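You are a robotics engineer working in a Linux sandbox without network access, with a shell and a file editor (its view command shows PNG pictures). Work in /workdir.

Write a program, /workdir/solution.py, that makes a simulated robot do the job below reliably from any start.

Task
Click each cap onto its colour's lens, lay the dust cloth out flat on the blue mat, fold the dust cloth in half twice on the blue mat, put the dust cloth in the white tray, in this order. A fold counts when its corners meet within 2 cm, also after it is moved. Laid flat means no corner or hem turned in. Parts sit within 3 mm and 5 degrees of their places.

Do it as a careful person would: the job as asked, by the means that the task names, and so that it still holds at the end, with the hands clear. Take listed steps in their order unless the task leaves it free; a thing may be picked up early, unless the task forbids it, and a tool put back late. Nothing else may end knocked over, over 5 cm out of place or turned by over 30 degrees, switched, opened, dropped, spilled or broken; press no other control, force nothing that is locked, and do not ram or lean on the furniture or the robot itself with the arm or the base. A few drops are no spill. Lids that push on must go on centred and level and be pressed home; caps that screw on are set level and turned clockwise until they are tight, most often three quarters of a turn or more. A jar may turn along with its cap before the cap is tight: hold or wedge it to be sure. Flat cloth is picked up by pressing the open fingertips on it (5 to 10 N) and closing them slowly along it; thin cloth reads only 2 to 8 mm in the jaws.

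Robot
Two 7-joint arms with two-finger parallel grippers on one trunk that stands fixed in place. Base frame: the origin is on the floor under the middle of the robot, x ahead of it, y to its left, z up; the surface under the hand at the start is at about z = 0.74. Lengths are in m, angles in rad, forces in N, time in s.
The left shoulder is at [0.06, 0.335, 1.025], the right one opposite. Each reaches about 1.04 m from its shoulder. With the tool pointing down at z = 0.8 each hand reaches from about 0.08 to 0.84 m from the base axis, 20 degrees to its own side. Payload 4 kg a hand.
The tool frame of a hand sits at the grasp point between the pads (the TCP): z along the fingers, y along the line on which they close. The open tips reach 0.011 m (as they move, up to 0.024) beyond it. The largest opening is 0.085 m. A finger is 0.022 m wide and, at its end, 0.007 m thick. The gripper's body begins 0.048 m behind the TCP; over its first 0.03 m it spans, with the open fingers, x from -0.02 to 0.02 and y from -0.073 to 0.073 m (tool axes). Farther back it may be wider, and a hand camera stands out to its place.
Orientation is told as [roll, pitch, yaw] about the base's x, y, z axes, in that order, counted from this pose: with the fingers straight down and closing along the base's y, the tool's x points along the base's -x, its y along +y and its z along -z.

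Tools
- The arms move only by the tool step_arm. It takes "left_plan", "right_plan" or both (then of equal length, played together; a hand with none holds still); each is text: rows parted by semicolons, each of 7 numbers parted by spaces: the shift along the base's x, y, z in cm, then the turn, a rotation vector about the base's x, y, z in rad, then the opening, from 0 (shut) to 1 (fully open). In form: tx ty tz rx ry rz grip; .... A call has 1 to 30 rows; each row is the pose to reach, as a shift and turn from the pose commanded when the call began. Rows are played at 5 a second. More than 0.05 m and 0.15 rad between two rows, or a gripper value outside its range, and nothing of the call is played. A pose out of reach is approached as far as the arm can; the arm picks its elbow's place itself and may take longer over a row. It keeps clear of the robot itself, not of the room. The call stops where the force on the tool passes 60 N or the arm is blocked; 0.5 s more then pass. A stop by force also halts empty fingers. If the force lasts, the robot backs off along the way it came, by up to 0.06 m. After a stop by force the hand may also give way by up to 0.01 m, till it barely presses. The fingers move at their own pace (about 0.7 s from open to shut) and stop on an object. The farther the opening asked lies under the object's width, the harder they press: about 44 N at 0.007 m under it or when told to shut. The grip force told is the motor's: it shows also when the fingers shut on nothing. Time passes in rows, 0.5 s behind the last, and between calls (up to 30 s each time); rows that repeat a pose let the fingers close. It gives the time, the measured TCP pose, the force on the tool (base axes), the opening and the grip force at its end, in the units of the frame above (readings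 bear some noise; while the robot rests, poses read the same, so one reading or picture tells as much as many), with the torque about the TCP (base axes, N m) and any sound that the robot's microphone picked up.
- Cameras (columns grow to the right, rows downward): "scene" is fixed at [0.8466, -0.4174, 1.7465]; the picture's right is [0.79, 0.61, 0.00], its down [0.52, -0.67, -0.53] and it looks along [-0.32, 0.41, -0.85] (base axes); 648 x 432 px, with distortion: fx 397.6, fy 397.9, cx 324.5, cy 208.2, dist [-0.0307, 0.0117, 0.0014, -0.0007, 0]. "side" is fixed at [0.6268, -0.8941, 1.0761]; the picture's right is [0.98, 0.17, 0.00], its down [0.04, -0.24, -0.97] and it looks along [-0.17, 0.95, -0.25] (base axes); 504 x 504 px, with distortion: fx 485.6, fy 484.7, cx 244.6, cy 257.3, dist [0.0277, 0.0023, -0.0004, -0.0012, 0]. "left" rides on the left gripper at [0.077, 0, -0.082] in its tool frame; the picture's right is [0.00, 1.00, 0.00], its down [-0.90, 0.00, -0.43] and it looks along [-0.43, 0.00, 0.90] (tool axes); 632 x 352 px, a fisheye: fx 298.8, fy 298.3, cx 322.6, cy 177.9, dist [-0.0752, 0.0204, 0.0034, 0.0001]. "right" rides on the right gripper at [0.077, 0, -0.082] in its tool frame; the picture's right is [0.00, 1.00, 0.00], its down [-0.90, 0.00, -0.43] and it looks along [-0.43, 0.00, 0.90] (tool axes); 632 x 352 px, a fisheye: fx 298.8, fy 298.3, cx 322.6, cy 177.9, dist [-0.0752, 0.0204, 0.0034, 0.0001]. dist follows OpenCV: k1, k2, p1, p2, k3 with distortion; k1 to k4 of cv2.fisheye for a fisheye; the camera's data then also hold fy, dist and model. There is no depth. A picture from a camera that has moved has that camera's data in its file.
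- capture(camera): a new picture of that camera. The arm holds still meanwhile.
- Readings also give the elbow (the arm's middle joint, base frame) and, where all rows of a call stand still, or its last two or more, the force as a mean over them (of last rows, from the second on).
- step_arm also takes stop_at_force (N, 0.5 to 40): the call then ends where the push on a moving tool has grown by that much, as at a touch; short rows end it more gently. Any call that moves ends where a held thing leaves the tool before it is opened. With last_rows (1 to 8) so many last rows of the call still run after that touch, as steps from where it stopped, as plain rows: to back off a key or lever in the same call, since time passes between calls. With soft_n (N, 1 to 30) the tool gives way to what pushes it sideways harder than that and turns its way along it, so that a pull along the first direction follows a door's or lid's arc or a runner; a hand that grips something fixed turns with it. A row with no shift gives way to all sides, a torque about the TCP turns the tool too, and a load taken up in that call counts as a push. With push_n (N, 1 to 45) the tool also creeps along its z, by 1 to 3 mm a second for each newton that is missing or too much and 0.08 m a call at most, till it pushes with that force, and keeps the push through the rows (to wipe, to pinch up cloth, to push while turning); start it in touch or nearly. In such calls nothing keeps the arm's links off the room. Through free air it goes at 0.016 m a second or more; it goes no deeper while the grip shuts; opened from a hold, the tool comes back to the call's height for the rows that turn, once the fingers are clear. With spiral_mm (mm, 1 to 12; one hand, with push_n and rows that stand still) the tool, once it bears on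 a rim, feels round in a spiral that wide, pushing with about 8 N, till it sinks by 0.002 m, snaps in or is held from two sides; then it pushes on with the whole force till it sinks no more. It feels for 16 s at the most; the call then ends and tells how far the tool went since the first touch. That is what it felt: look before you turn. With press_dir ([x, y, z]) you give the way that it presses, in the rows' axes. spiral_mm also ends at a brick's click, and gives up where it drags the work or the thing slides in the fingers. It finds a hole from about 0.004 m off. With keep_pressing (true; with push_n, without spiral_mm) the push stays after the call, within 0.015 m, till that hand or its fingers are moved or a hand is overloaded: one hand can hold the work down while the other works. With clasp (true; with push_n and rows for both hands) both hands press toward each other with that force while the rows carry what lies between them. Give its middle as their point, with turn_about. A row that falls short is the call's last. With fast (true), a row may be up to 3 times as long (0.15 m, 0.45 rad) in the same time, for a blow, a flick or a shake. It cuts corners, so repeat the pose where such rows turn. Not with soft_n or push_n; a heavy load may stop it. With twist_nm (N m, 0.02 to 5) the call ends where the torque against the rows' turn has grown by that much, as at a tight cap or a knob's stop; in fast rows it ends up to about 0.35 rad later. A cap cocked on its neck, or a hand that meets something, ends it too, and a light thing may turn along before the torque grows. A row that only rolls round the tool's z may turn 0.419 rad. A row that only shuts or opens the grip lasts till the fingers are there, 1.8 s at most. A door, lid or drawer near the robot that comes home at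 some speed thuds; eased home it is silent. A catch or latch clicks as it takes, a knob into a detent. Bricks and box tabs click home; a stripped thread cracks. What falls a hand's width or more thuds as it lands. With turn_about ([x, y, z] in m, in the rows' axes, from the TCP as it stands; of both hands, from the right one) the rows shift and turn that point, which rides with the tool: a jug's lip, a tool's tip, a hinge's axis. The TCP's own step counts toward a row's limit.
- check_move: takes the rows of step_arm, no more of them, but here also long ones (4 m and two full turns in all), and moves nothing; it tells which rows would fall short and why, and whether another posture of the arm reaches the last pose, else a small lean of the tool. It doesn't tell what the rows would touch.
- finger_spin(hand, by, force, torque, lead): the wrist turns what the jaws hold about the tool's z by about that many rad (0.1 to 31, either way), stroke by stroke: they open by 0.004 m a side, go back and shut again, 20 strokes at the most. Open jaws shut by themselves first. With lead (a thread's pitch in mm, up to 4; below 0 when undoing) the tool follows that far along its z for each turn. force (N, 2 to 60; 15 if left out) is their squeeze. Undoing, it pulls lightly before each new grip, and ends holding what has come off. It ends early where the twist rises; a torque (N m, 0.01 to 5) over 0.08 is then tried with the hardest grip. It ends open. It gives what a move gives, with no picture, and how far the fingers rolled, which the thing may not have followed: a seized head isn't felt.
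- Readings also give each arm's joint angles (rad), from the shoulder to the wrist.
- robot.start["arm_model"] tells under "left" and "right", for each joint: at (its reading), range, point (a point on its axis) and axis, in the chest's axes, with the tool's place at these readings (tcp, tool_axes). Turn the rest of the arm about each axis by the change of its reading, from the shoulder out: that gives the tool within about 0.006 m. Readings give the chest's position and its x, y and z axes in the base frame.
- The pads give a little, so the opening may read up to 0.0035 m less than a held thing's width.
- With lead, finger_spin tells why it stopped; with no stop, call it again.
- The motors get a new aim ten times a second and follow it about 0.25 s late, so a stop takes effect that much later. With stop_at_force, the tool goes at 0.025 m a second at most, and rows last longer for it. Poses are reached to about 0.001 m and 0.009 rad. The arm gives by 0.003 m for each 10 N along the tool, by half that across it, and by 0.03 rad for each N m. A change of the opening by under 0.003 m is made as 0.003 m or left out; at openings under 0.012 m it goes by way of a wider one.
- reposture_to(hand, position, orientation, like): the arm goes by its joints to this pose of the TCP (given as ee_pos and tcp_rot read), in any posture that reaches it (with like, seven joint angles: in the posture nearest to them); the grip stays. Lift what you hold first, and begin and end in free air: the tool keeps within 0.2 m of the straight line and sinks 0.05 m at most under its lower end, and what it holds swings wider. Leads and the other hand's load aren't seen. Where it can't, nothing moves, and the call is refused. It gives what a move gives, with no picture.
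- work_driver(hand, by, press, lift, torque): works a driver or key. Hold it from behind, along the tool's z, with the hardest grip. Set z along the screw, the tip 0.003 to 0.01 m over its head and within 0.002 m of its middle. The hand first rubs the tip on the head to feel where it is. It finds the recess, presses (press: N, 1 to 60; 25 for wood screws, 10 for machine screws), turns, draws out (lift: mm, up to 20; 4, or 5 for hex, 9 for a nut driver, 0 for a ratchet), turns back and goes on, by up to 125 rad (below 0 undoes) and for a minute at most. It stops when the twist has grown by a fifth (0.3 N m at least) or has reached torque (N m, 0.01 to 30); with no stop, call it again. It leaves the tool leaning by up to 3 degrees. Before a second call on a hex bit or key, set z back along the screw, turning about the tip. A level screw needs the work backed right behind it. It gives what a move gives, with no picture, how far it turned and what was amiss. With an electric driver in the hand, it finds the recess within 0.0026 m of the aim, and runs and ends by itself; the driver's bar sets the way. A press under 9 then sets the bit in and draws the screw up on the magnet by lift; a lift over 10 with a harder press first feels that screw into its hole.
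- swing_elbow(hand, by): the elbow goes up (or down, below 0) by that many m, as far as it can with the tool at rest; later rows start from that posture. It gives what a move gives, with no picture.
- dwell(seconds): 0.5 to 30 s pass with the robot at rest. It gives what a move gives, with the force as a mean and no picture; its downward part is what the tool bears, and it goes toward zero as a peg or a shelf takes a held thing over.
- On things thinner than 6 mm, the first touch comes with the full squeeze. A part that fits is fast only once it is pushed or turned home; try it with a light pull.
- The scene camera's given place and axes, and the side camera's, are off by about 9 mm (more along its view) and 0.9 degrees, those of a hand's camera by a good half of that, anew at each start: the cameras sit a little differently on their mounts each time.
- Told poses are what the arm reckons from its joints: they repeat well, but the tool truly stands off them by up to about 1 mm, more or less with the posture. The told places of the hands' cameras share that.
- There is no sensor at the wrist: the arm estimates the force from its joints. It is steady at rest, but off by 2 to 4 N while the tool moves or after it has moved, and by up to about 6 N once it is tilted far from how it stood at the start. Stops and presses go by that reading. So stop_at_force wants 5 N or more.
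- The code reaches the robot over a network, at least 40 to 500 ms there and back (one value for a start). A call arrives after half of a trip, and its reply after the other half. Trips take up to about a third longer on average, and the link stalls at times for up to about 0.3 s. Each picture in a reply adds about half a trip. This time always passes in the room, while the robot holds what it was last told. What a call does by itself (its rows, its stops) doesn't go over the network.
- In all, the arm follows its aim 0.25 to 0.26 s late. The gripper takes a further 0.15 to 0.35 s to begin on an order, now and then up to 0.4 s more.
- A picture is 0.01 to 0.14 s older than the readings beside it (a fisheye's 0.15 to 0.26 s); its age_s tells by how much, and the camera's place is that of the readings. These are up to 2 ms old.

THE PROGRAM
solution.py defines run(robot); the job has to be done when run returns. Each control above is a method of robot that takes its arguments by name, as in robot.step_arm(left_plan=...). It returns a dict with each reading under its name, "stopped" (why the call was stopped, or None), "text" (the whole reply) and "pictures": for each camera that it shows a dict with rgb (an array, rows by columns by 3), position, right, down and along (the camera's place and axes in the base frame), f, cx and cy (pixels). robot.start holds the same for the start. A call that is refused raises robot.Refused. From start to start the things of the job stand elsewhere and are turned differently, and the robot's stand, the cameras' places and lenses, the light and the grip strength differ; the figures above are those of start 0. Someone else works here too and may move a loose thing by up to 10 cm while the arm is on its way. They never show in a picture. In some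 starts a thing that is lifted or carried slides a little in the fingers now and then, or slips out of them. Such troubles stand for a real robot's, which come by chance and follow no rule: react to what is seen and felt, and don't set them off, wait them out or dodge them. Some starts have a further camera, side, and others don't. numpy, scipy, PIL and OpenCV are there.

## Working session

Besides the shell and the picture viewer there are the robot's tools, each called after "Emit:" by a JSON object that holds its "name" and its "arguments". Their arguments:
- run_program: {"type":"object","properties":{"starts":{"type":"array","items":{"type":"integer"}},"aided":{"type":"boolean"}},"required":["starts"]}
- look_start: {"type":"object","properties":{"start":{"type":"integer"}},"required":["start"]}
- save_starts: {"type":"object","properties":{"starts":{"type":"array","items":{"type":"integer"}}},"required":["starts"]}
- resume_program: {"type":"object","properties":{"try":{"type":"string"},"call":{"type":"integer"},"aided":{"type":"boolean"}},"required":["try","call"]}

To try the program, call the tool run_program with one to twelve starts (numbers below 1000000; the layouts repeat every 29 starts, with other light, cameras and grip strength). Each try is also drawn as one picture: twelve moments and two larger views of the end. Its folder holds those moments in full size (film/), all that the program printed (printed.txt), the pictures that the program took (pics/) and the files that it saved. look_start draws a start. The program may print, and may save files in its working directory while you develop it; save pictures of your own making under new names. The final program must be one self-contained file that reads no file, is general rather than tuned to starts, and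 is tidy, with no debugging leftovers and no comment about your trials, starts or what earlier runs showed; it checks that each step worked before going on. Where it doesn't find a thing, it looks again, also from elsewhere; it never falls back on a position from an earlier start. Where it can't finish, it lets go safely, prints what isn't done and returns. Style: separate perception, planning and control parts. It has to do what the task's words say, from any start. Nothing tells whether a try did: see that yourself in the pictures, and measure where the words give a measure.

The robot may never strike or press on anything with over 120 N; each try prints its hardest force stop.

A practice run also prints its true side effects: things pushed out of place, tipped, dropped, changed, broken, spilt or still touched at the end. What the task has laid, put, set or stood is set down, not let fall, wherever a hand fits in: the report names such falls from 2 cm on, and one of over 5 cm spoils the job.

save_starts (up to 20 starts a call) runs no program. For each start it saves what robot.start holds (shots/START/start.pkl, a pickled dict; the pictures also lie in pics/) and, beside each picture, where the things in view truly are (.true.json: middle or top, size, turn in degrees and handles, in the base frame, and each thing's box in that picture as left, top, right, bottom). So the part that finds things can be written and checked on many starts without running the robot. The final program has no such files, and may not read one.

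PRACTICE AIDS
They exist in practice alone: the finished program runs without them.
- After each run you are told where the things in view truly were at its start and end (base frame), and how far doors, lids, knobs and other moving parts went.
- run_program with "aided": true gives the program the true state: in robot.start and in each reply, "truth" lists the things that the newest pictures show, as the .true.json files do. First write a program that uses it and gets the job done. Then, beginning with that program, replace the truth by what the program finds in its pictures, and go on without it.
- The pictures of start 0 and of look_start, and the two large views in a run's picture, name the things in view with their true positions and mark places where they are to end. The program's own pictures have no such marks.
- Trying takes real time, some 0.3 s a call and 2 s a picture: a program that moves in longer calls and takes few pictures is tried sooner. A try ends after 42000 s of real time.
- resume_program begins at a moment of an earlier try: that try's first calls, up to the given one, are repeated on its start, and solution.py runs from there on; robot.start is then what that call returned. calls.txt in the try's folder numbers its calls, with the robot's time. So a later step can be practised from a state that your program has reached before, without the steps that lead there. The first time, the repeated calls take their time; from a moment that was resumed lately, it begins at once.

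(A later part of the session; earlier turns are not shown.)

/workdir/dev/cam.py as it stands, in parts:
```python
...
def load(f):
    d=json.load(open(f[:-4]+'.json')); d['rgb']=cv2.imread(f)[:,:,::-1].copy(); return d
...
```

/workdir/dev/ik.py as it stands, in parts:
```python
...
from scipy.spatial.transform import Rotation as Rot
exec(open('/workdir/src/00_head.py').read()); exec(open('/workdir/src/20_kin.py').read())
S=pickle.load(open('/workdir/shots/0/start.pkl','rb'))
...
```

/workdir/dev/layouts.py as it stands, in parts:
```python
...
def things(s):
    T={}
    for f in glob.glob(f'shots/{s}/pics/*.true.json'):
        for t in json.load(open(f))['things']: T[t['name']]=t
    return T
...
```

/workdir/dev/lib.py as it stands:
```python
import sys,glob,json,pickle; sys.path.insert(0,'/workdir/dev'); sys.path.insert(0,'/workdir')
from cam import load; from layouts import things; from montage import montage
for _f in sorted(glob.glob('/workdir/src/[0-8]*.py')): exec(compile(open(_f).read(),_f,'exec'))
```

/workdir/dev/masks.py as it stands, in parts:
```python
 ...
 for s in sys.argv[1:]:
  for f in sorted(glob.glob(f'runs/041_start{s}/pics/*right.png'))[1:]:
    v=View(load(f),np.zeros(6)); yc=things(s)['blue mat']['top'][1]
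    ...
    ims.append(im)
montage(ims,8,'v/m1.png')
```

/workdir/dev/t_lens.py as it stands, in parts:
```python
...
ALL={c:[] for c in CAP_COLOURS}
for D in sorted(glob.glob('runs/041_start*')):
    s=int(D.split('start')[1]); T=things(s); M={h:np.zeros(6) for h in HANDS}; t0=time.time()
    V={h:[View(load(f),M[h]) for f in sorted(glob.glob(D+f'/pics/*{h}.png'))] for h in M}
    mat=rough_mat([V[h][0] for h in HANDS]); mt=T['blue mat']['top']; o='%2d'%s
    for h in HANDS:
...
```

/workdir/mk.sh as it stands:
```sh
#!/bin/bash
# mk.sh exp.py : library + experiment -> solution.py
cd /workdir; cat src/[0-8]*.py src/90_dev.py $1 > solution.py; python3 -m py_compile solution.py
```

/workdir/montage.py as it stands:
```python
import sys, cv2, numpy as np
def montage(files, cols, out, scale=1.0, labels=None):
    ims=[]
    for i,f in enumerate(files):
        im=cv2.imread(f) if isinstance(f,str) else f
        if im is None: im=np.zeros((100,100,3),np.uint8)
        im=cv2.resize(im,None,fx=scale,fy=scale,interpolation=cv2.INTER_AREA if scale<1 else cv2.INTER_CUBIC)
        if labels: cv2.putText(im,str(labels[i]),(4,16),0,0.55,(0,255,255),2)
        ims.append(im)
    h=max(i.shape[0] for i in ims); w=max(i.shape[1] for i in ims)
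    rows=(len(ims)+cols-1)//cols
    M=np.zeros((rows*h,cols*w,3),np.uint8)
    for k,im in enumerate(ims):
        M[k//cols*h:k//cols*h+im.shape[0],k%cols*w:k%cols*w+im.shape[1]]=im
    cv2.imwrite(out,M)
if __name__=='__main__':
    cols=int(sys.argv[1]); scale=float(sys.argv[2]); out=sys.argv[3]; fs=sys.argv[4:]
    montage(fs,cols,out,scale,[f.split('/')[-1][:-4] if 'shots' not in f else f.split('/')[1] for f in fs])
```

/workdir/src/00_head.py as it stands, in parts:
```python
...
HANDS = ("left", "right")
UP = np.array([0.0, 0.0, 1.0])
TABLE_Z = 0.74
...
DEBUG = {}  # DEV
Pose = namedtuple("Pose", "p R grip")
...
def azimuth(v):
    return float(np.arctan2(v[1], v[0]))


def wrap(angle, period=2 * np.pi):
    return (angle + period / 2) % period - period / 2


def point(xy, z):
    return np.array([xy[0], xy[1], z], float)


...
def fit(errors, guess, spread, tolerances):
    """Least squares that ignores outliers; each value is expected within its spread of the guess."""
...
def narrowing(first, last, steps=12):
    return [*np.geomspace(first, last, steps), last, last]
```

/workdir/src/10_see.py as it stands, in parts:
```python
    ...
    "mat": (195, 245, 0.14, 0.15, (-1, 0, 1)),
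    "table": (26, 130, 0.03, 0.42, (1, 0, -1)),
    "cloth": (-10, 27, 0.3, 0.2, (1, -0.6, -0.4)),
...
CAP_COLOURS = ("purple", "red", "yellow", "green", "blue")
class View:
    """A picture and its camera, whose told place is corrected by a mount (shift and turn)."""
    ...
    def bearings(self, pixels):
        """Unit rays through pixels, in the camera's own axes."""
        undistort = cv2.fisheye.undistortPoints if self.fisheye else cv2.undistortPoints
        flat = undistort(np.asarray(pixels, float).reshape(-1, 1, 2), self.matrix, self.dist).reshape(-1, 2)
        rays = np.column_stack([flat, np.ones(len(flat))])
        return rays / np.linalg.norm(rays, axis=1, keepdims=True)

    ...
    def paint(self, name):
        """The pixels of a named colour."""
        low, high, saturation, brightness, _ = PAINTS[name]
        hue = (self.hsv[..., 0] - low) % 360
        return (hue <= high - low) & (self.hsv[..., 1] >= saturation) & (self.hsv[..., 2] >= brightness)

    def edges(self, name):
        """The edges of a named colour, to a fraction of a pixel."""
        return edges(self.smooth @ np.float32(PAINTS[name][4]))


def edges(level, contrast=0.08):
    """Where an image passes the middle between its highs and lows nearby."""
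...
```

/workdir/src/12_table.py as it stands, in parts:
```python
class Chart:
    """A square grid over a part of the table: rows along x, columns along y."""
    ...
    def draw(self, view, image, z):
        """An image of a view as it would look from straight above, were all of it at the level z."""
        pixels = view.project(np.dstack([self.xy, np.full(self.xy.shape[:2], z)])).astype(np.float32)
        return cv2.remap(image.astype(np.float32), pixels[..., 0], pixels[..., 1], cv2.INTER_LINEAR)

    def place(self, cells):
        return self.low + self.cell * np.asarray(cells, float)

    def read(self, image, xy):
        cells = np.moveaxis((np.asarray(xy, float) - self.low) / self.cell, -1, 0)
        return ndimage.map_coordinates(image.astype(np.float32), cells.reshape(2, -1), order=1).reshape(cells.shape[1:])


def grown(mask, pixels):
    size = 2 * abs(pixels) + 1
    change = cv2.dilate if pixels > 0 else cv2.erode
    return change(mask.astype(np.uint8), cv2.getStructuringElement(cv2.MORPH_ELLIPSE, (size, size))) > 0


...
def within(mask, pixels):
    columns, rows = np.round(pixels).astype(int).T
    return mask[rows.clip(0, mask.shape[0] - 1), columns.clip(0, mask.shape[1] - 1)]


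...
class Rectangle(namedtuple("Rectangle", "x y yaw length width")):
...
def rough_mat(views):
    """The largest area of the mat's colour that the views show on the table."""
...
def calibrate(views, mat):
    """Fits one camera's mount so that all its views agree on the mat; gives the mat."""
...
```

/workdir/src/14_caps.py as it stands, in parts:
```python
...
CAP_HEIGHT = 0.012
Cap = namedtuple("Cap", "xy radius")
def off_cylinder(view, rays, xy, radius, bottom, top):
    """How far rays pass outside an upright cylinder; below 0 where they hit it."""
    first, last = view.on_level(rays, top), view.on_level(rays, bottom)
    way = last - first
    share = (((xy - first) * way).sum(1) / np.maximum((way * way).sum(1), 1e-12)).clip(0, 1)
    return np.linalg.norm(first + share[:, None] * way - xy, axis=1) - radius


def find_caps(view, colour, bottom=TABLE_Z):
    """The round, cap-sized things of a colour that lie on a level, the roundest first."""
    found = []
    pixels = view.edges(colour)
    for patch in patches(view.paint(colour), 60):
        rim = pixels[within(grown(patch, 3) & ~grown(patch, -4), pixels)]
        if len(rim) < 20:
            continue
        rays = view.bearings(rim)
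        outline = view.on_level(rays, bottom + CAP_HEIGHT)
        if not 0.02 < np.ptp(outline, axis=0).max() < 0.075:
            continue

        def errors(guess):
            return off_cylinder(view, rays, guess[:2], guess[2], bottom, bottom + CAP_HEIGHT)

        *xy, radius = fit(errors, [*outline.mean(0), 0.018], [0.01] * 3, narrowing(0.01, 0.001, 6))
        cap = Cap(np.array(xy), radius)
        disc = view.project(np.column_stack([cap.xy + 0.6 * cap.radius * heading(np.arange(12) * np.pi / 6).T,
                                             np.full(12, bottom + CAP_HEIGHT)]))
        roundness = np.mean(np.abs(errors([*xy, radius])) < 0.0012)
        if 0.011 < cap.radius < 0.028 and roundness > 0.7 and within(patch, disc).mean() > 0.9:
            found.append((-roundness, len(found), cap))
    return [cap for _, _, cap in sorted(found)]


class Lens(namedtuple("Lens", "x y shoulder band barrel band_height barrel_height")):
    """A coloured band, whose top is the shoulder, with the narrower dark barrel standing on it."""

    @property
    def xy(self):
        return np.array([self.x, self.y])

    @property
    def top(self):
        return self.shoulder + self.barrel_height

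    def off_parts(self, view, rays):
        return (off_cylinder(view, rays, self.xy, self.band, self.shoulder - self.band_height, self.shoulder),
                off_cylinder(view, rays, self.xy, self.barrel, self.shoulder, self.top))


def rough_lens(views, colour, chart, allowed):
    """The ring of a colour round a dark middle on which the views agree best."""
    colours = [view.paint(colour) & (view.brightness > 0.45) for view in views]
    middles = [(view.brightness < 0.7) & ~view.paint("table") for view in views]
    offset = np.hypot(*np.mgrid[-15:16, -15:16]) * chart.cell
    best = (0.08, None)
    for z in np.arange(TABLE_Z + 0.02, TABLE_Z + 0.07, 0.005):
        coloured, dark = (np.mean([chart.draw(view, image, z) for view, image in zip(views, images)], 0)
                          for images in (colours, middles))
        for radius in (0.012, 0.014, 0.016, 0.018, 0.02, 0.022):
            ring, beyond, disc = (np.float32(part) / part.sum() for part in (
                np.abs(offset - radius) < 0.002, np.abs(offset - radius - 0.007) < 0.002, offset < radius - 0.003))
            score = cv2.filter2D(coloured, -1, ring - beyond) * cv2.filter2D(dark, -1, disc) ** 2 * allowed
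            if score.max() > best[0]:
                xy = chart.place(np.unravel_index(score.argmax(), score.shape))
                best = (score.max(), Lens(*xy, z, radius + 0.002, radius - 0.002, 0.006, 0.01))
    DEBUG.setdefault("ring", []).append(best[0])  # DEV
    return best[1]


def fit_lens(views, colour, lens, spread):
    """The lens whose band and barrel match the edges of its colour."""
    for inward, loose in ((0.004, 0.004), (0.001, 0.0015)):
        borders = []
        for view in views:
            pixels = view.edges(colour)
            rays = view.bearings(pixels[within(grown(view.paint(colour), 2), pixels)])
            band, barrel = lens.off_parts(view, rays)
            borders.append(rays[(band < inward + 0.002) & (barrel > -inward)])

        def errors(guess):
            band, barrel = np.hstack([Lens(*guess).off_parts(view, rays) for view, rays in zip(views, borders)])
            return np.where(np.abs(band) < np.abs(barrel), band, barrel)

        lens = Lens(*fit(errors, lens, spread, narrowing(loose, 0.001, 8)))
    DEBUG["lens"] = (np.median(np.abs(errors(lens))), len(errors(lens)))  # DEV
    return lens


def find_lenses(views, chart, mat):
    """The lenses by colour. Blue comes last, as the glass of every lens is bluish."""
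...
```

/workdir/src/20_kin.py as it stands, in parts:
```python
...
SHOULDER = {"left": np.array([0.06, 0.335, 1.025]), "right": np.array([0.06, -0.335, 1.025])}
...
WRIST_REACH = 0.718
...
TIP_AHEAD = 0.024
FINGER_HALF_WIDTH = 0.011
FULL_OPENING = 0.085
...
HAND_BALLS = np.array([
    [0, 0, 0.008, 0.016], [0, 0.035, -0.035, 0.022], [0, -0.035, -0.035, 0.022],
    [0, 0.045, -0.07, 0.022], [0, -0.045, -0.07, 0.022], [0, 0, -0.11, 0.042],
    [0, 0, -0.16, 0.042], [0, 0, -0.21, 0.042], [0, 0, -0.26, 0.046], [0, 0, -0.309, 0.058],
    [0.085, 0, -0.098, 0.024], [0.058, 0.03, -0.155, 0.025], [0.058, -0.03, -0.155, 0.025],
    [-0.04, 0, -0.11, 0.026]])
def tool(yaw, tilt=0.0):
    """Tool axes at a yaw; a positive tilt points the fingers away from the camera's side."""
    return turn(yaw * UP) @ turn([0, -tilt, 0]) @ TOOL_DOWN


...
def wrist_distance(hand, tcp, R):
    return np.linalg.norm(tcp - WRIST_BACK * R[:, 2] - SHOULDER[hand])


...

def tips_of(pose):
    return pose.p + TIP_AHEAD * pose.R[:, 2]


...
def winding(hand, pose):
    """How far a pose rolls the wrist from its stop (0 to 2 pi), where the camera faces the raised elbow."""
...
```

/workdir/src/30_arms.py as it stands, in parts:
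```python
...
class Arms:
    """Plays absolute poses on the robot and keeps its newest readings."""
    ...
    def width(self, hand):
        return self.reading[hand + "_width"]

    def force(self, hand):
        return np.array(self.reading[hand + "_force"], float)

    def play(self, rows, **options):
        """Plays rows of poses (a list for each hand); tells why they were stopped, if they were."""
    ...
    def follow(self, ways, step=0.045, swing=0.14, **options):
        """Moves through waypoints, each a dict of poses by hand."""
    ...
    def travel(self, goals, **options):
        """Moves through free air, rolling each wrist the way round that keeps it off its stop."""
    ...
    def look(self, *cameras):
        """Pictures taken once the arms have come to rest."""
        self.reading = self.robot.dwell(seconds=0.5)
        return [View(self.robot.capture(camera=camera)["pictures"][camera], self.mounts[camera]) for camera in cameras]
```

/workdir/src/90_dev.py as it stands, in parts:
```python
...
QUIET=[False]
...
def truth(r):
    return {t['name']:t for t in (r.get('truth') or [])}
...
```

```bash
cd /workdir && python3 - <<'E'
s=open('src/14_caps.py').read()
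a=s.index('def rough_lens'); b=s.index('def fit_lens')
s=s[:a]+'''def rough_lens(views, colour, chart, allowed):
    """The ring of a colour, dark within and bare without, on which the views agree best."""
    masks = [np.dstack([view.paint(colour), (view.brightness < 0.7) & ~view.paint("table"), view.paint("table")])
             for view in views]
    offset = np.hypot(*np.mgrid[-16:17, -16:17]) * chart.cell
    best = (0.03, None)
    for z in np.arange(TABLE_Z + 0.02, TABLE_Z + 0.07, 0.005):
        coloured, dark, bare = cv2.split(np.mean([chart.draw(view, mask, z) for view, mask in zip(views, masks)], 0))
        for radius in (0.012, 0.014, 0.016, 0.018, 0.02, 0.022):
            ring, disc, beyond = (np.float32(part) / part.sum() for part in (
                np.abs(offset - radius) < 0.002, offset < radius - 0.003, np.abs(offset - radius - 0.006) < 0.002))
            score = (cv2.filter2D(coloured, -1, ring) * cv2.filter2D(dark, -1, disc) ** 2
                     * cv2.filter2D(bare, -1, beyond) * allowed)
            if score.max() > best[0]:
                xy = chart.place(np.unravel_index(score.argmax(), score.shape))
                best = (score.max(), Lens(*xy, z, radius + 0.002, radius - 0.002, 0.006, 0.01))
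    DEBUG.setdefault("ring", []).append(best[0])  # DEV
    return best[1]


'''+s[b:]
open('src/14_caps.py','w').write(s)
E
python3 dev/t_lens.py | sed 's/.*caps/caps/'
```

```text
caps 19 0 [ 0.1 -2.4 -1.3] [0.7 0.5] 5 [46. 51. 63. 21. 15.] 3s
caps 19 0 [-1.4  0.3 -1. ] [0.8 0.6] 5 [48. 51. 53. 13. 20.] 3s
caps 17 0 [ 1.4 -0.8 -1.1] [0.8 0.5] 5 [44. 53. 63. 18. 15.] 3s
caps 16 5 [ 0.3 -0.8 -1.1] [0.6 0.6] 5 [40. 52. 66. 30. 21.] 3s
caps 18 0 [-0.8 -0.7 -1. ] [0.5 0.5] 5 [35. 47. 39. 14. 15.] 3s
caps 19 0 [ 1.6  0.5 -1.3] [0.8 1. ] 5 [41. 50. 64.  9. 17.] 3s
caps 19 4 [-1.1 -1.6 -1.1] [0.4 0.4] 5 [42. 52. 59. 15. 20.] 3s
caps 19 0 [ 0.2  0.9 -1. ] [0.6 0.6] 5 [44. 52. 55. 16. 17.] 3s
caps 17 0 [-0.5  0.4 -1. ] [0.4 0.6] 5 [38. 47. 45. 24. 15.] 3s
caps 18 0 [-0.2  1.7 -1.1] [0.5 0.7] 5 [42. 51. 53. 21. 17.] 3s
caps 19 4 [-0.1  0.1 -1.1] [0.7 0.6] 5 [46. 55. 52. 13. 26.] 3s
caps 17 0 [-0.1 -0.5 -1.1] [0.8 0.4] 5 [38. 50. 50. 18. 15.] 3s
purple [ 502.8 -309.7  768.5   14.     9.6    6.5   10. ] [0.4 0.3 0.6 0.1 0.1 0.2 0. ] [0.8 0.7 1.3 0.2 0.4 0.4 0. ]
red [ 554.9 -309.6  775.3   16.1   11.8    5.8    9.6] [0.3 0.3 0.6 0.1 0.1 0.1 0.1] [0.5 0.7 1.4 0.1 0.3 0.2 0.2]
yellow [ 611.  -309.6  783.1   18.3   13.7    5.7    9. ] [0.2 0.3 0.8 0.1 0.1 0.1 0.2] [0.4 0.7 1.3 0.2 0.4 0.1 0.3]
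green [ 670.3 -309.7  770.5   20.    15.8    5.9    9.9] [0.3 0.4 0.9 0.1 0.1 0.2 0.1] [0.6 0.8 2.4 0.2 0.3 0.4 0.3]
blue [ 733.7 -309.8  778.7   22.    17.9    6.    10. ] [0.5 0.5 1.  0.1 0.2 0.2 0. ] [1.1 0.9 2.5 0.3 0.6 0.5 0.1]
```

```bash
cd /workdir && sed -i 's/"table": (26, 130,/"table": (26, 100,/' src/10_see.py && python3 - <<'E'
s=open('src/14_caps.py').read()
a=s.index('\nclass Lens')
s=s[:a]+'''
def held_cap(view, colour, middle, radius, spread):
    """The middle of a cap's underside and its radius, fitted near where they are expected."""
    pixels = view.edges(colour)
    rays = view.bearings(pixels[within(grown(view.paint(colour), 3), pixels)])

    def errors(guess):
        return off_cylinder(view, rays, guess[:2], guess[3], guess[2], guess[2] + CAP_HEIGHT)

    rays = rays[np.abs(errors([*middle, radius])) < 0.012]
    if len(rays) < 60:
        return None
    found = fit(errors, [*middle, radius], spread, narrowing(0.006, 0.0006))
    DEBUG["held"] = (len(rays), np.mean(np.abs(errors(found)) < 0.0006))  # DEV
    return (found[:3], found[3]) if np.sum(np.abs(errors(found)) < 0.0006) > 60 else None


def clutter(views, chart):
    """Where none of the views shows bare table."""
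    bare = np.zeros(chart.xy.shape[:2], bool)
    for view in views:
        seen = chart.draw(view, view.smooth, TABLE_Z)
        tint = seen / np.maximum(seen.sum(2, keepdims=True), 1e-6)
        likely = chart.draw(view, view.paint("table"), TABLE_Z) > 0.99
        if likely.sum() > 500:
            bare |= likely & (np.linalg.norm(tint - np.median(tint[likely], axis=0), axis=2) < 0.035)
    return grown(grown(~bare, -1), 1)

'''+s[a:]
open('src/14_caps.py','w').write(s)
E
cat > src/22_capplan.py <<'E'

# ---------------------------------------------------------------------------
# Planning: how to hold a cap
# ---------------------------------------------------------------------------

CAP_TILT = 0.25
CAP_PLAY = 0.007


class Obstacles:
    """What stands on the table: low clutter, the lenses, and tall things behind them."""

    def __init__(self, chart, cluttered, lenses):
        self.chart, self.cluttered, self.lenses = chart, cluttered, lenses
        behind = chart.xy[..., 0] > max(lens.x for lens in lenses) + 0.065
        self.to_tall = ndimage.distance_transform_edt(~(cluttered & behind)) * chart.cell

    def without(self, cap):
        """A function that tells the least clearance of balls from all but this cap."""
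        others = self.cluttered & (np.linalg.norm(self.chart.xy - cap.xy, axis=2) > cap.radius + 0.005)
        to_low = ndimage.distance_transform_edt(~others) * self.chart.cell

        def clearance(middles, radii):
            xy = np.clip(middles[:, :2], self.chart.xy[0, 0], self.chart.xy[-1, -1])
            sides = [(self.chart.read(to_low, xy), TABLE_Z + 0.035), (self.chart.read(self.to_tall, xy), TABLE_Z + 0.26)]
            sides += [(np.linalg.norm(xy - lens.xy, axis=1) - lens.band, lens.top + 0.004) for lens in self.lenses]
            return min((np.hypot(side.clip(0), (middles[:, 2] - top).clip(0)) - radii).min() for side, top in sides)

        return clearance


def finger_balls(grip):
    """Balls (x, y, z, radius) in the tool frame round the fingers at an opening."""
    half = grip * FULL_OPENING / 2
    pads = [[x, half + 0.004, z, 0.005] for x in (-0.007, 0, 0.007) for z in (0.017, 0.005)]
    one = np.array(pads + [[0, half + 0.008, -0.01, 0.012], [0, half + 0.014, -0.03, 0.016]])
    return np.vstack([one, one * [1, -1, 1, 1]])


def cap_pose(middle, yaw, grip):
    """The pose in which the fingers hold a cap whose underside is at this point."""
    R = tool(yaw, CAP_TILT)
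    lowest = FINGER_HALF_WIDTH * np.sin(CAP_TILT) + 0.001
    return Pose(middle + lowest * UP - tip_ahead(grip) * R[:, 2], R, grip)


def cap_grip(cap):
    return 2 * (cap.radius + CAP_PLAY) / FULL_OPENING


def best_yaw(hand, middle, grip, clearance, wound):
    """The yaw for cap_pose that keeps the hand clearest, rolling the wrist little from a winding."""
    shape = np.vstack([finger_balls(grip), HAND_BALLS[3:]])

    def merit(yaw):
        pose = cap_pose(middle, yaw, grip)
        roll = winding(hand, pose)
        reach = WRIST_REACH - max(wrist_distance(hand, pose.p + rise * UP, pose.R) for rise in (0, 0.07))
        room = clearance(pose.p + shape[:, :3] @ pose.R.T, shape[:, 3])
        return (min(room, 0.012) + 5 * min(reach, 0) + 0.05 * min(abs(wrap(roll)) - 0.4, 0)
                - 0.0015 * abs(roll - wound))

    yaw = max(np.arange(-np.pi, np.pi, 0.1), key=merit)
    DEBUG["yaw"] = merit(yaw)  # DEV
    return yaw

E
python3 - <<'E'
s=open('/workdir/src/20_kin.py').read()
s=s.replace('''def tips_of(pose):''','''def tip_ahead(grip):
    """How far the fingertips reach beyond the TCP at an opening."""
    return TIP_AHEAD - 0.013 * grip ** 2


def tips_of(pose):''')
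open('/workdir/src/20_kin.py','w').write(s)
E
cat > dev/t_plan.py <<'E'
from lib import *
ims=[]
for D in sorted(glob.glob('runs/041_start*')):
    s=int(D.split('start')[1]); M=np.zeros(6)
    V=[View(load(f),M) for f in sorted(glob.glob(D+f'/pics/*right.png'))]
    m=calibrate(V,Rectangle(0.675,things(s)['blue mat']['top'][1],0,0.46,0.5)); ch=Chart((0.42,m.y-0.62),(0.88,m.y-0.22),0.002)
    L=find_lenses(V[1:],ch,m); cl=clutter(V[1:],ch); O=Obstacles(ch,cl,list(L.values()))
    im=(ch.draw(V[2],V[2].smooth,0.74)[:,:,::-1]*255).astype(np.uint8); im[cl]=im[cl]//2+np.uint8([0,0,90]); im=cv2.resize(im,None,fx=1.8,fy=1.8)
    for c in CAP_COLOURS:
        caps=[k for v in V[1:] for k in find_caps(v,c)[:1]]; cap=Cap(np.median([k.xy for k in caps],0),np.median([k.radius for k in caps]))
        g=cap_grip(cap); clr=O.without(cap); yaw=best_yaw('right',point(cap.xy,0.74),g,clr,0.6); P=cap_pose(point(cap.xy,0.74),yaw,g)
        sh=np.vstack([finger_balls(g),HAND_BALLS[3:]]); room=clr(P.p+sh[:,:3]@P.R.T,sh[:,3])
        for b in finger_balls(g):
            q=((P.p+P.R@b[:3])[:2]-ch.low)/ch.cell*1.8; cv2.circle(im,(int(q[1]),int(q[0])),int(b[3]/ch.cell*1.8),(255,255,255),1)
        q=(cap.xy-ch.low)/ch.cell*1.8; cv2.putText(im,'%.1f %d'%(yaw,room*1000),(int(q[1])-20,int(q[0])),0,0.4,(0,0,0),1)
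    ims.append(im)
montage(ims,4,'v/m1.png')
E
python3 dev/t_plan.py
```

```text
(no output)
```

View /workdir/v/m1.png

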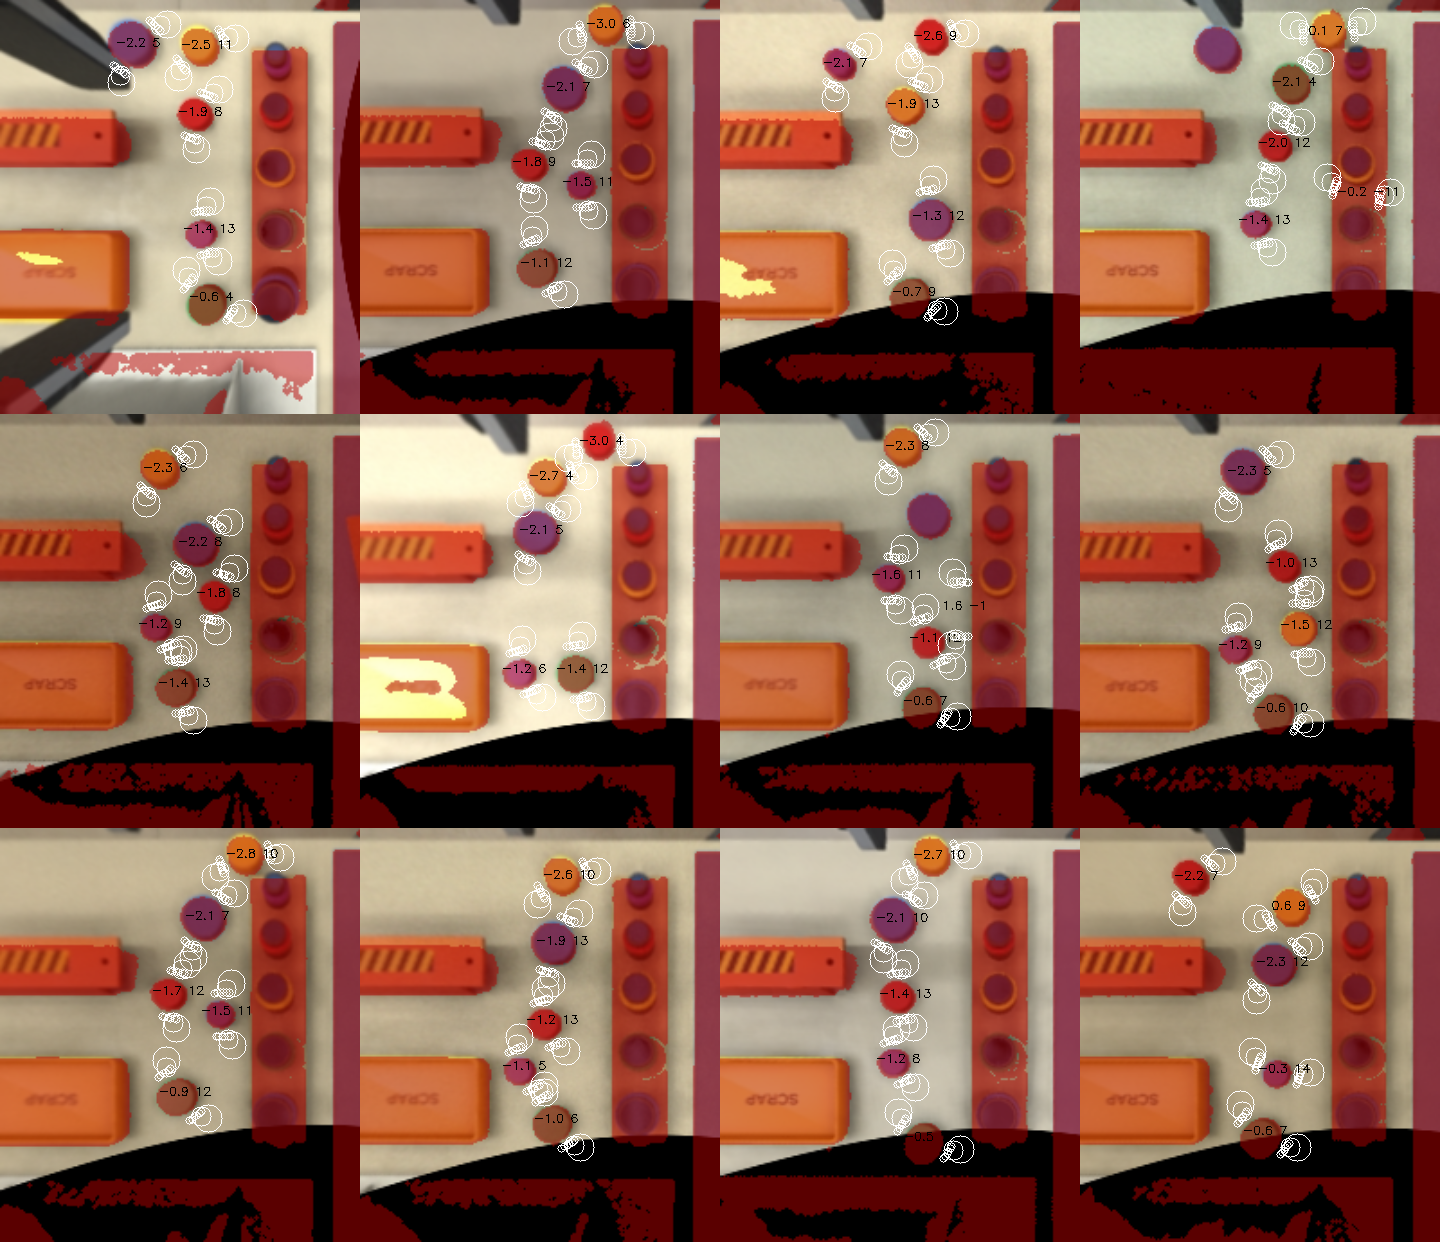

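```bash
cd /workdir && python3 - <<'E'
s=open('src/14_caps.py').read()
s=s.replace('''def find_caps(view, colour, bottom=TABLE_Z):
    """The round, cap-sized things of a colour that lie on a level, the roundest first."""''','''def find_caps(view, colour, lenses=(), bottom=TABLE_Z):
    """The round, cap-sized things of a colour that lie on a level and on no lens, the roundest first."""''')
s=s.replace('''        if not 0.02 < np.ptp(outline, axis=0).max() < 0.075:
''','''        on_lens = any(np.mean(np.minimum(*lens.off_parts(view, rays)) < 0.004) > 0.7 for lens in lenses)
        if on_lens or not 0.02 < np.ptp(outline, axis=0).max() < 0.075:
''')
open('src/14_caps.py','w').write(s)
E
cat > exp/c1.py <<'E'
def survey(A):
    robot=A.robot
    V={h:[View(robot.start['pictures'][h],A.mounts[h])] for h in HANDS}
    mat=rough_mat([V[h][0] for h in HANDS]); yr=mat.y-0.305; x0=mat.x-mat.length/2
    def at(x,y,z,yaw,tilt=0): return Pose(np.array([x0+x,y,z]),tool(yaw,tilt),1)
    P={'right':[at(0.16,yr-0.02,0.99,-0.7),at(0.20,yr-0.06,0.91,-np.pi/2),at(0.20,yr+0.02,0.99,-np.pi),at(0.19,yr+0.02,0.92,-1.5*np.pi)],
       'left':[at(0.12,mat.y+0.20,0.94,0.6),at(0.18,mat.y+0.20,1.03,np.pi/2),at(0.15,mat.y+0.24,0.93,np.pi),at(0.15,mat.y+0.30,1.02,4.5)]}
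    for h in HANDS: P[h].sort(key=lambda p:abs(winding(h,p)-A.winding(h)))
    for k in range(4):
        A.travel({h:P[h][k] for h in HANDS})
        for h,v in zip(HANDS,A.look(*HANDS)): V[h].append(v)
    return V,{h:calibrate(V[h],mat) for h in HANDS}
def run(robot):
    np.set_printoptions(precision=4,suppress=True)
    A=Arms(robot); QUIET[0]=True; h='right'
    V,mats=survey(A); m=mats[h]; V=V[h][1:]
    ch=Chart((0.42,m.y-0.62),(0.88,m.y-0.22),0.002); L=find_lenses(V,ch,m); O=Obstacles(ch,clutter(V,ch)&(ch.xy[...,0]>0.44),list(L.values()))
    high=max(l.top for l in L.values())+0.02
    for c,off,opt in zip(CAP_COLOURS,([0,0],[0,0],[0.002,0],[0,0.003],[0.003,0.003]),({},{'spiral_mm':4},{},{'spiral_mm':5},{'spiral_mm':6})):
        caps=[k for v in V for k in find_caps(v,c,L.values())[:1]]; cap=Cap(np.median([k.xy for k in caps],0),np.median([k.radius for k in caps])+0.001)
        g=cap_grip(cap); yaw=best_yaw(h,point(cap.xy,TABLE_Z),g,O.without(cap),A.winding(h))
        A.travel({h:cap_pose(point(cap.xy,high),yaw,g)}); v,=A.look(h); k=find_caps(v,c,L.values()); print(c,cap,k,'yaw %.1f'%yaw)
        if k: cap=cap._replace(xy=k[0].xy)
        A.follow([{h:cap_pose(point(cap.xy,TABLE_Z+0.02),yaw,g)}])
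        P=cap_pose(point(cap.xy,TABLE_Z),yaw,2*cap.radius/FULL_OPENING)
        print(A.follow([{h:P._replace(grip=g)}],stop_at_force=8)); A.play({h:[P._replace(grip=0)]})
        v,=A.look(h); P=A.pose(h); f=held_cap(v,c,point(cap.xy,TABLE_Z),cap.radius,[0.004,0.004,1e-5,0.002]); print(' w',A.width(h),A.force(h),'held',f,DEBUG['held']); rel=(f[0]-P.p)@P.R; rad=f[1]
        A.follow([{h:Pose(P.p+(high-TABLE_Z)*UP,P.R,0)}])
        l=L[c]; yaw=best_yaw(h,point(l.xy,l.shoulder),2*cap.radius/FULL_OPENING,Obstacles.without(O,Cap(l.xy,0.03)),A.winding(h)) if 0 else azimuth(l.xy-SHOULDER[h][:2])+(-0.5 if A.winding(h)<np.pi else 0.5)
        R=tool(yaw,CAP_TILT); A.travel({h:Pose(point(l.xy,high)-R@rel,R,0)})
        v,=A.look(h); P=A.pose(h); f=held_cap(v,c,P.p+P.R@rel,rad,[0.004,0.004,0.004,1e-5]); rel2=(f[0]-P.p)@P.R; print(' rel',rel,rel2,DEBUG['held'],'lens',np.array(l))
        tg=Pose(point(l.xy+off,l.top+0.002)-R@rel,R,0); A.follow([{h:tg}]); z0=A.pose(h).p.copy()
        QUIET[0]=False; A.play({h:[A.pose(h)]*10},push_n=25,press_dir=[0,0,-1],**opt); QUIET[0]=True; print(' sank',A.pose(h).p-z0)
        P=A.pose(h); A.play({h:[P._replace(grip=g)]}); A.follow([{h:Pose(P.p+0.03*UP,P.R,g)}]); A.look(h)
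        t=truth(A.reading).get(c+' lens cap'); print(' true',t and (t['centre'],t['tilt']))
E
./mk.sh exp/c1.py
```

```text
(no output)
```

Emit:
{"name": "run_program", "arguments": {"starts": [0], "aided": true}}

```text
start 0: the program crashed; ended at 33 s after 24 calls; force stops 0; side effects: none; picture: runs/042_start0/film.png
truly, at the start (base frame, m): purple lens cap middle [0.678, -0.304, 0.746], turned -99.0 degrees; red lens cap middle [0.549, -0.31, 0.746], turned -93.0 degrees; yellow lens cap middle [0.474, -0.306, 0.746], turned -72.0 degrees; green lens cap middle [0.754, -0.298, 0.746], turned -80.0 degrees; blue lens cap middle [0.472, -0.378, 0.746], turned 99.0 degrees; dust cloth middle [0.632, 0.123, 0.751], its own corners [[0.472, -0.053, 0.743], [0.631, -0.012, 0.743], [0.796, 0.29, 0.761], [0.654, 0.249, 0.743]], 39% lying open; blue mat top [0.675, 0.09, 0.742], turned -90.0 degrees; white tray top [0.618, 0.49, 0.744], turned -83.0 degrees; chamber cover middle [0.58, -0.47, 0.757], turned -90.0 degrees; scrap tray middle [0.72, -0.47, 0.751], turned -90.0 degrees
truly, at the end (base frame, m): purple lens cap middle [0.618, -0.312, 0.746], turned -93.0 degrees; red lens cap middle [0.549, -0.31, 0.746], turned -93.0 degrees; yellow lens cap middle [0.474, -0.306, 0.746], turned -72.0 degrees; green lens cap middle [0.754, -0.298, 0.746], turned -80.0 degrees; blue lens cap middle [0.472, -0.378, 0.746], turned 99.0 degrees; dust cloth middle [0.632, 0.123, 0.751], its own corners [[0.472, -0.053, 0.743], [0.631, -0.012, 0.743], [0.796, 0.29, 0.761], [0.654, 0.249, 0.743]], 39% lying open; blue mat top [0.675, 0.09, 0.742], turned -90.0 degrees; white tray top [0.618, 0.49, 0.744], turned -83.0 degrees; scrap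 tray middle [0.72, -0.47, 0.751], turned -90.0 degrees; chamber cover middle [0.58, -0.47, 0.757], turned -90.0 degrees; microscope leaflet middle [0.901, -0.39, 0.873], turned 90.0 degrees; white tray middle [0.618, 0.49, 0.755], turned -83.0 degrees
purple Cap(xy=array([ 0.6789, -0.3063]), radius=np.float64(0.014050297768238382)) [Cap(xy=array([ 0.678 , -0.3061]), radius=np.float64(0.01343626117025411))] yaw 1.5
None
Traceback (most recent call last):
  File "solution.py", line 715, in run
    v,=A.look(h); P=A.pose(h); f=held_cap(v,c,point(cap.xy,TABLE_Z),cap.radius,[0.004,0.004,1e-5,0.002]); print(' w',A.width(h),A.force(h),'held',f,DEBUG['held']); rel=(f[0]-P.p)@P.R; rad=f[1]
                                                                                                                                                    ~~~~~^^^^^^^^
KeyError: 'held'
```

```bash
cd /workdir && cat > src/35_site.py <<'E'

# ---------------------------------------------------------------------------
# Control: looking round
# ---------------------------------------------------------------------------

class Site:
    """The fixed things of the workplace, measured from several sides by both hand cameras."""

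    def __init__(self, arms):
        self.arms = arms
        self.views = {hand: [View(arms.robot.start["pictures"][hand], arms.mounts[hand])] for hand in HANDS}
        self.mat = self.first_sight_of_mat()
        self.visit(survey_poses(self.mat))
        self.mats = {hand: calibrate(self.views[hand], self.mat) for hand in HANDS}
        self.mat = self.mats["left"]

    def visit(self, poses):
        """Takes a picture from each pose, in the order that rolls the wrists least."""
        ordered = {hand: sorted(stops, key=lambda pose: abs(winding(hand, pose) - self.arms.winding(hand)))
                   for hand, stops in poses.items()}
        for stop in zip(*ordered.values()):
            self.arms.travel(dict(zip(ordered, stop)))
            for hand, view in zip(ordered, self.arms.look(*ordered)):
                self.views[hand].append(view)

    def first_sight_of_mat(self):
        try:
            return rough_mat([self.views[hand][0] for hand in HANDS])
        except Trouble:
            self.visit({hand: [Pose(np.array([0.5, side * 0.2, 1.1]), tool(side * 0.4), 1)]
                        for hand, side in zip(HANDS, (1, -1))})
            return rough_mat([self.views[hand][-1] for hand in HANDS])

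E
cat > src/21_survey.py <<'E'

def survey_poses(mat):
    """For each hand, poses that show its side of the mat, and what stands there, from four sides."""
    front = mat.x - mat.length / 2
    stops = {"left": [(0.12, -0.05, 0.20, 0.6), (0.18, -0.05, 0.29, np.pi / 2),
                      (0.15, -0.01, 0.19, np.pi), (0.15, 0.05, 0.28, 4.5)],
             "right": [(0.16, 0.075, 0.25, -0.7), (0.20, 0.115, 0.17, -np.pi / 2),
                       (0.20, 0.035, 0.25, np.pi), (0.19, 0.035, 0.18, np.pi / 2)]}
    return {hand: [Pose(np.array([front + ahead, mat.y + side * (mat.width / 2 + out), TABLE_Z + height]), tool(yaw), 1)
                   for ahead, out, height, yaw in stops[hand]] for hand, side in zip(HANDS, (1, -1))}

E
cat > exp/c1.py <<'E'
def run(robot):
    np.set_printoptions(precision=4,suppress=True)
    A=Arms(robot); QUIET[0]=True; h='right'
    S=Site(A); m=S.mats[h]; V=S.views[h][1:]
    ch=Chart((0.42,m.y-0.62),(0.88,m.y-0.22),0.002); L=find_lenses(V,ch,m); O=Obstacles(ch,clutter(V,ch)&(ch.xy[...,0]>0.44),list(L.values()))
    high=max(l.top for l in L.values())+0.02
    for c,off,opt in zip(CAP_COLOURS,([0,0],[0,0],[0.002,0],[0,0.003],[0.003,0.003]),({},{'spiral_mm':4},{},{'spiral_mm':5},{'spiral_mm':6})):
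        caps=[k for v in V for k in find_caps(v,c,L.values())[:1]]; cap=Cap(np.median([k.xy for k in caps],0),np.median([k.radius for k in caps])+0.001)
        g=cap_grip(cap); yaw=best_yaw(h,point(cap.xy,TABLE_Z),g,O.without(cap),A.winding(h))
        for t in range(3):
            A.travel({h:cap_pose(point(cap.xy,high),yaw,g)}); v,=A.look(h); k=find_caps(v,c,L.values()); print(c,cap.xy,[q.xy for q in k],'yaw %.1f'%yaw)
            if k: cap=cap._replace(xy=k[0].xy)
            A.follow([{h:cap_pose(point(cap.xy,TABLE_Z+0.02),yaw,g)}])
            P=cap_pose(point(cap.xy,TABLE_Z),yaw,2*cap.radius/FULL_OPENING)
            A.follow([{h:P._replace(grip=g)}],stop_at_force=8); v,=A.look(h); f=held_cap(v,c,point(cap.xy,TABLE_Z),cap.radius,[0.004,0.004,1e-5,0.002]); print(' open',f)
            if f: break
            A.follow([{h:cap_pose(point(cap.xy,high),yaw,g)}]); v,=A.look(h); cap=cap._replace(xy=find_caps(v,c,L.values())[0].xy)
        A.play({h:[P._replace(grip=0)]})
        v,=A.look(h); P=A.pose(h); f=held_cap(v,c,point(cap.xy,TABLE_Z),cap.radius,[0.004,0.004,1e-5,0.002]); print(' w',A.width(h),A.force(h),'held',f,DEBUG['held']); rel=(f[0]-P.p)@P.R; rad=f[1]
        A.follow([{h:Pose(P.p+(high-TABLE_Z)*UP,P.R,0)}])
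        l=L[c]; yaw=azimuth(l.xy-SHOULDER[h][:2])+(-0.5 if A.winding(h)<np.pi else 0.5)
        R=tool(yaw,CAP_TILT); A.travel({h:Pose(point(l.xy,high)-R@rel,R,0)})
        v,=A.look(h); P=A.pose(h); f=held_cap(v,c,P.p+P.R@rel,rad,[0.004,0.004,0.004,1e-5]); rel2=(f[0]-P.p)@P.R; print(' rel',rel,rel2,DEBUG['held'],'lens',np.array(l))
        tg=Pose(point(l.xy+off,l.top+0.002)-R@rel,R,0); A.follow([{h:tg}]); z0=A.pose(h).p.copy()
        QUIET[0]=False; A.play({h:[A.pose(h)]*10},push_n=25,press_dir=[0,0,-1],**opt); QUIET[0]=True; print(' sank',A.pose(h).p-z0)
        P=A.pose(h); A.play({h:[P._replace(grip=g)]}); A.follow([{h:Pose(P.p+0.03*UP,P.R,g)}]); A.look(h)
        t=truth(A.reading).get(c+' lens cap'); print(' true',t and (t['centre'],t['tilt']))
E
./mk.sh exp/c1.py
```

```text
(no output)
```

Emit:
{"name": "run_program", "arguments": {"starts": [0], "aided": true}}

```text
start 0: the program crashed; ended at 63 s after 46 calls; force stops 0; side effects: none; picture: runs/043_start0/film.png
truly, at the start (base frame, m): purple lens cap middle [0.678, -0.304, 0.746], turned -99.0 degrees; red lens cap middle [0.549, -0.31, 0.746], turned -93.0 degrees; yellow lens cap middle [0.474, -0.306, 0.746], turned -72.0 degrees; green lens cap middle [0.754, -0.298, 0.746], turned -80.0 degrees; blue lens cap middle [0.472, -0.378, 0.746], turned 99.0 degrees; dust cloth middle [0.632, 0.123, 0.751], its own corners [[0.472, -0.053, 0.743], [0.631, -0.012, 0.743], [0.796, 0.29, 0.761], [0.654, 0.249, 0.743]], 39% lying open; blue mat top [0.675, 0.09, 0.742], turned -90.0 degrees; white tray top [0.618, 0.49, 0.744], turned -83.0 degrees; chamber cover middle [0.58, -0.47, 0.757], turned -90.0 degrees; scrap tray middle [0.72, -0.47, 0.751], turned -90.0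 degrees
truly, at the end (base frame, m): purple lens cap middle [0.504, -0.219, 0.78], turned -133.0 degrees; red lens cap middle [0.62, -0.381, 0.746], turned -94.0 degrees; yellow lens cap middle [0.474, -0.306, 0.746], turned -72.0 degrees; green lens cap middle [0.754, -0.298, 0.746], turned -80.0 degrees; blue lens cap middle [0.472, -0.378, 0.746], turned 99.0 degrees; dust cloth middle [0.632, 0.123, 0.751], its own corners [[0.472, -0.053, 0.743], [0.631, -0.012, 0.743], [0.796, 0.29, 0.761], [0.654, 0.249, 0.743]], 39% lying open; blue mat top [0.675, 0.09, 0.742], turned -90.0 degrees; white tray top [0.618, 0.49, 0.744], turned -83.0 degrees; chamber cover middle [0.58, -0.47, 0.757], turned -90.0 degrees; scrap tray middle [0.72, -0.47, 0.751], turned -90.0 degrees; white tray middle [0.618, 0.49, 0.755], turned -83.0 degrees; microscope leaflet middle [0.901, -0.39, 0.873], turned 90.0 degrees
purple [ 0.6788 -0.306 ] [array([ 0.6779, -0.3063])] yaw 1.4
 open (array([ 0.6775, -0.3064,  0.74  ]), np.float64(0.013236631434130085))
 w 0.0281 [ 0.  -1.   1.9] held (array([ 0.6774, -0.3061,  0.74  ]), np.float64(0.013239806230741868)) (217, np.float64(0.9078341013824884))
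 rel [0.0012 0.0005 0.0264] [ 0.0007 -0.0004  0.0267] (199, np.float64(0.8291457286432161)) lens [ 0.5028 -0.2219  0.7692  0.014   0.0095  0.0065  0.01  ]
  step 62s t=44.5 gap 0.557  {'push_n': 25, 'press_dir': [0, 0, -1]} r [0.4993, -0.224, 0.7975] [0.0, -0.262, 0.749] F[-6.6, -0.1, 24.7] w0.0281 g44
 sank [-0.0002  0.0015 -0.0095]
 true ([0.504, -0.219, 0.78], 15)
red [ 0.549  -0.3121] [array([ 0.5481, -0.3124])] yaw 1.4
 open None
Traceback (most recent call last):
  File "solution.py", line 749, in run
    A.follow([{h:cap_pose(point(cap.xy,high),yaw,g)}]); v,=A.look(h); cap=cap._replace(xy=find_caps(v,c,L.values())[0].xy)
                                                                                          ~~~~~~~~~~~~~~~~~~~~~~~~~^^^
IndexError: list index out of range
```

```bash
cd /workdir && ls runs/043_start0/pics | grep png | tail -9 | tr '\n' ' '; python3 - <<'E'
import glob,cv2
from montage import montage
fs=sorted(glob.glob('runs/043_start0/pics/*right.png'))[-8:]
montage([cv2.resize(cv2.imread(f)[120:330,200:445],None,fx=1.5,fy=1.5,interpolation=cv2.INTER_CUBIC) for f in fs],4,'v/m1.png',1,[f[-13:-4] for f in fs])
E
```

```text
019_right.png 023_right.png 028_right.png 031_right.png 036_right.png 043_right.png 047_right.png 052_right.png 055_right.png 
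```

View /workdir/v/m1.png

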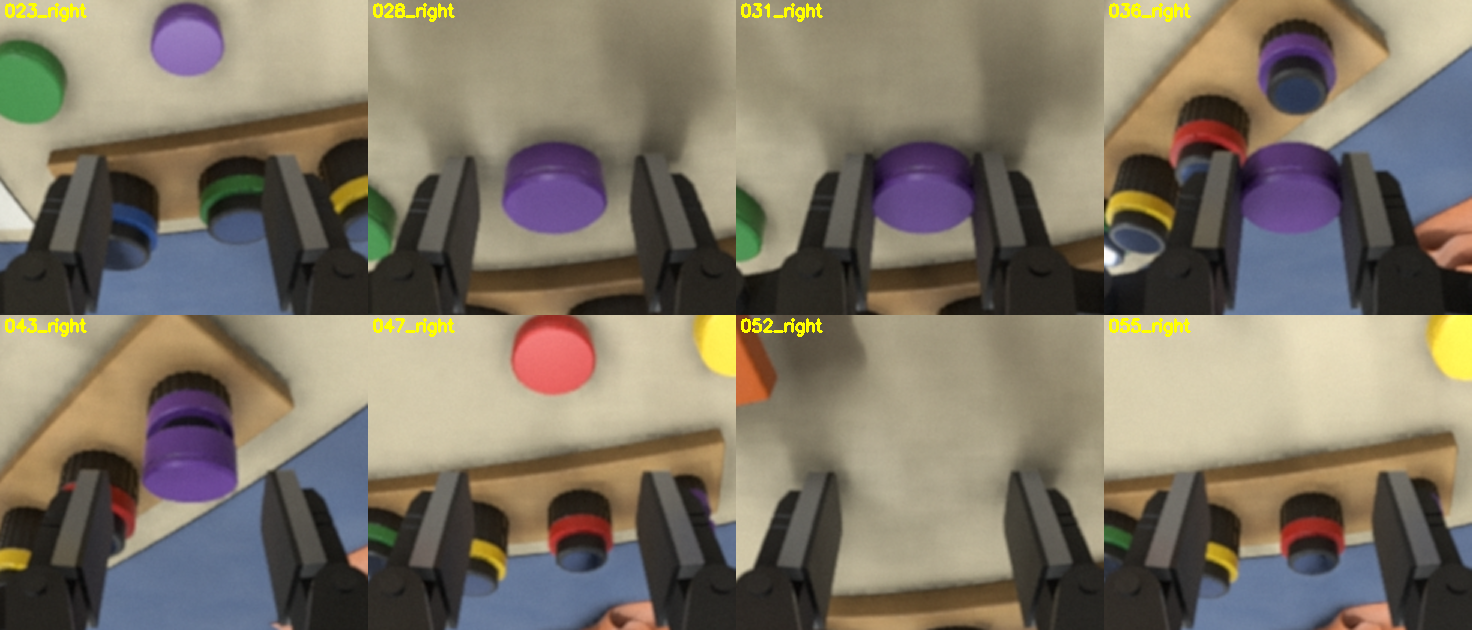

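```bash
cd /workdir && sed -n 28,38p runs/043_start0/calls.txt | cut -c1-170; cat > exp/c2.py <<'E'
def run(robot):
    np.set_printoptions(precision=4,suppress=True)
    A=Arms.__new__(Arms); A.robot=robot; A.reading=robot.start; A.grip={'left':1,'right':0}; A.mounts={h:np.zeros(6) for h in HANDS}; h='right'; c='purple'
    z0=A.pose(h).p.copy(); print(A.force(h))
    A.play({h:[A.pose(h)]*5},push_n=25,press_dir=[0,0,-1],spiral_mm=4); print(' sank',A.pose(h).p-z0); print(A.reading['text'][-700:])
    A.look(h); t=truth(A.reading).get(c+' lens cap'); print(' true',t and (t['centre'],t['tilt']))
    P=A.pose(h); A.play({h:[P._replace(grip=0.5)]}); A.follow([{h:Pose(P.p+0.03*UP,P.R,0.5)}]); A.look(h)
    t=truth(A.reading).get(c+' lens cap'); print(' true',t and (t['centre'],t['tilt']))
E
./mk.sh exp/c2.py
```

```text
28 39.1 s step_arm
29 40.4 s dwell
30 40.6 s capture
31 41.8 s step_arm
32 44.5 s step_arm
33 46.9 s step_arm
34 47.8 s step_arm
35 49.1 s dwell
36 49.4 s capture
37 52.1 s step_arm
38 53.4 s dwell
```

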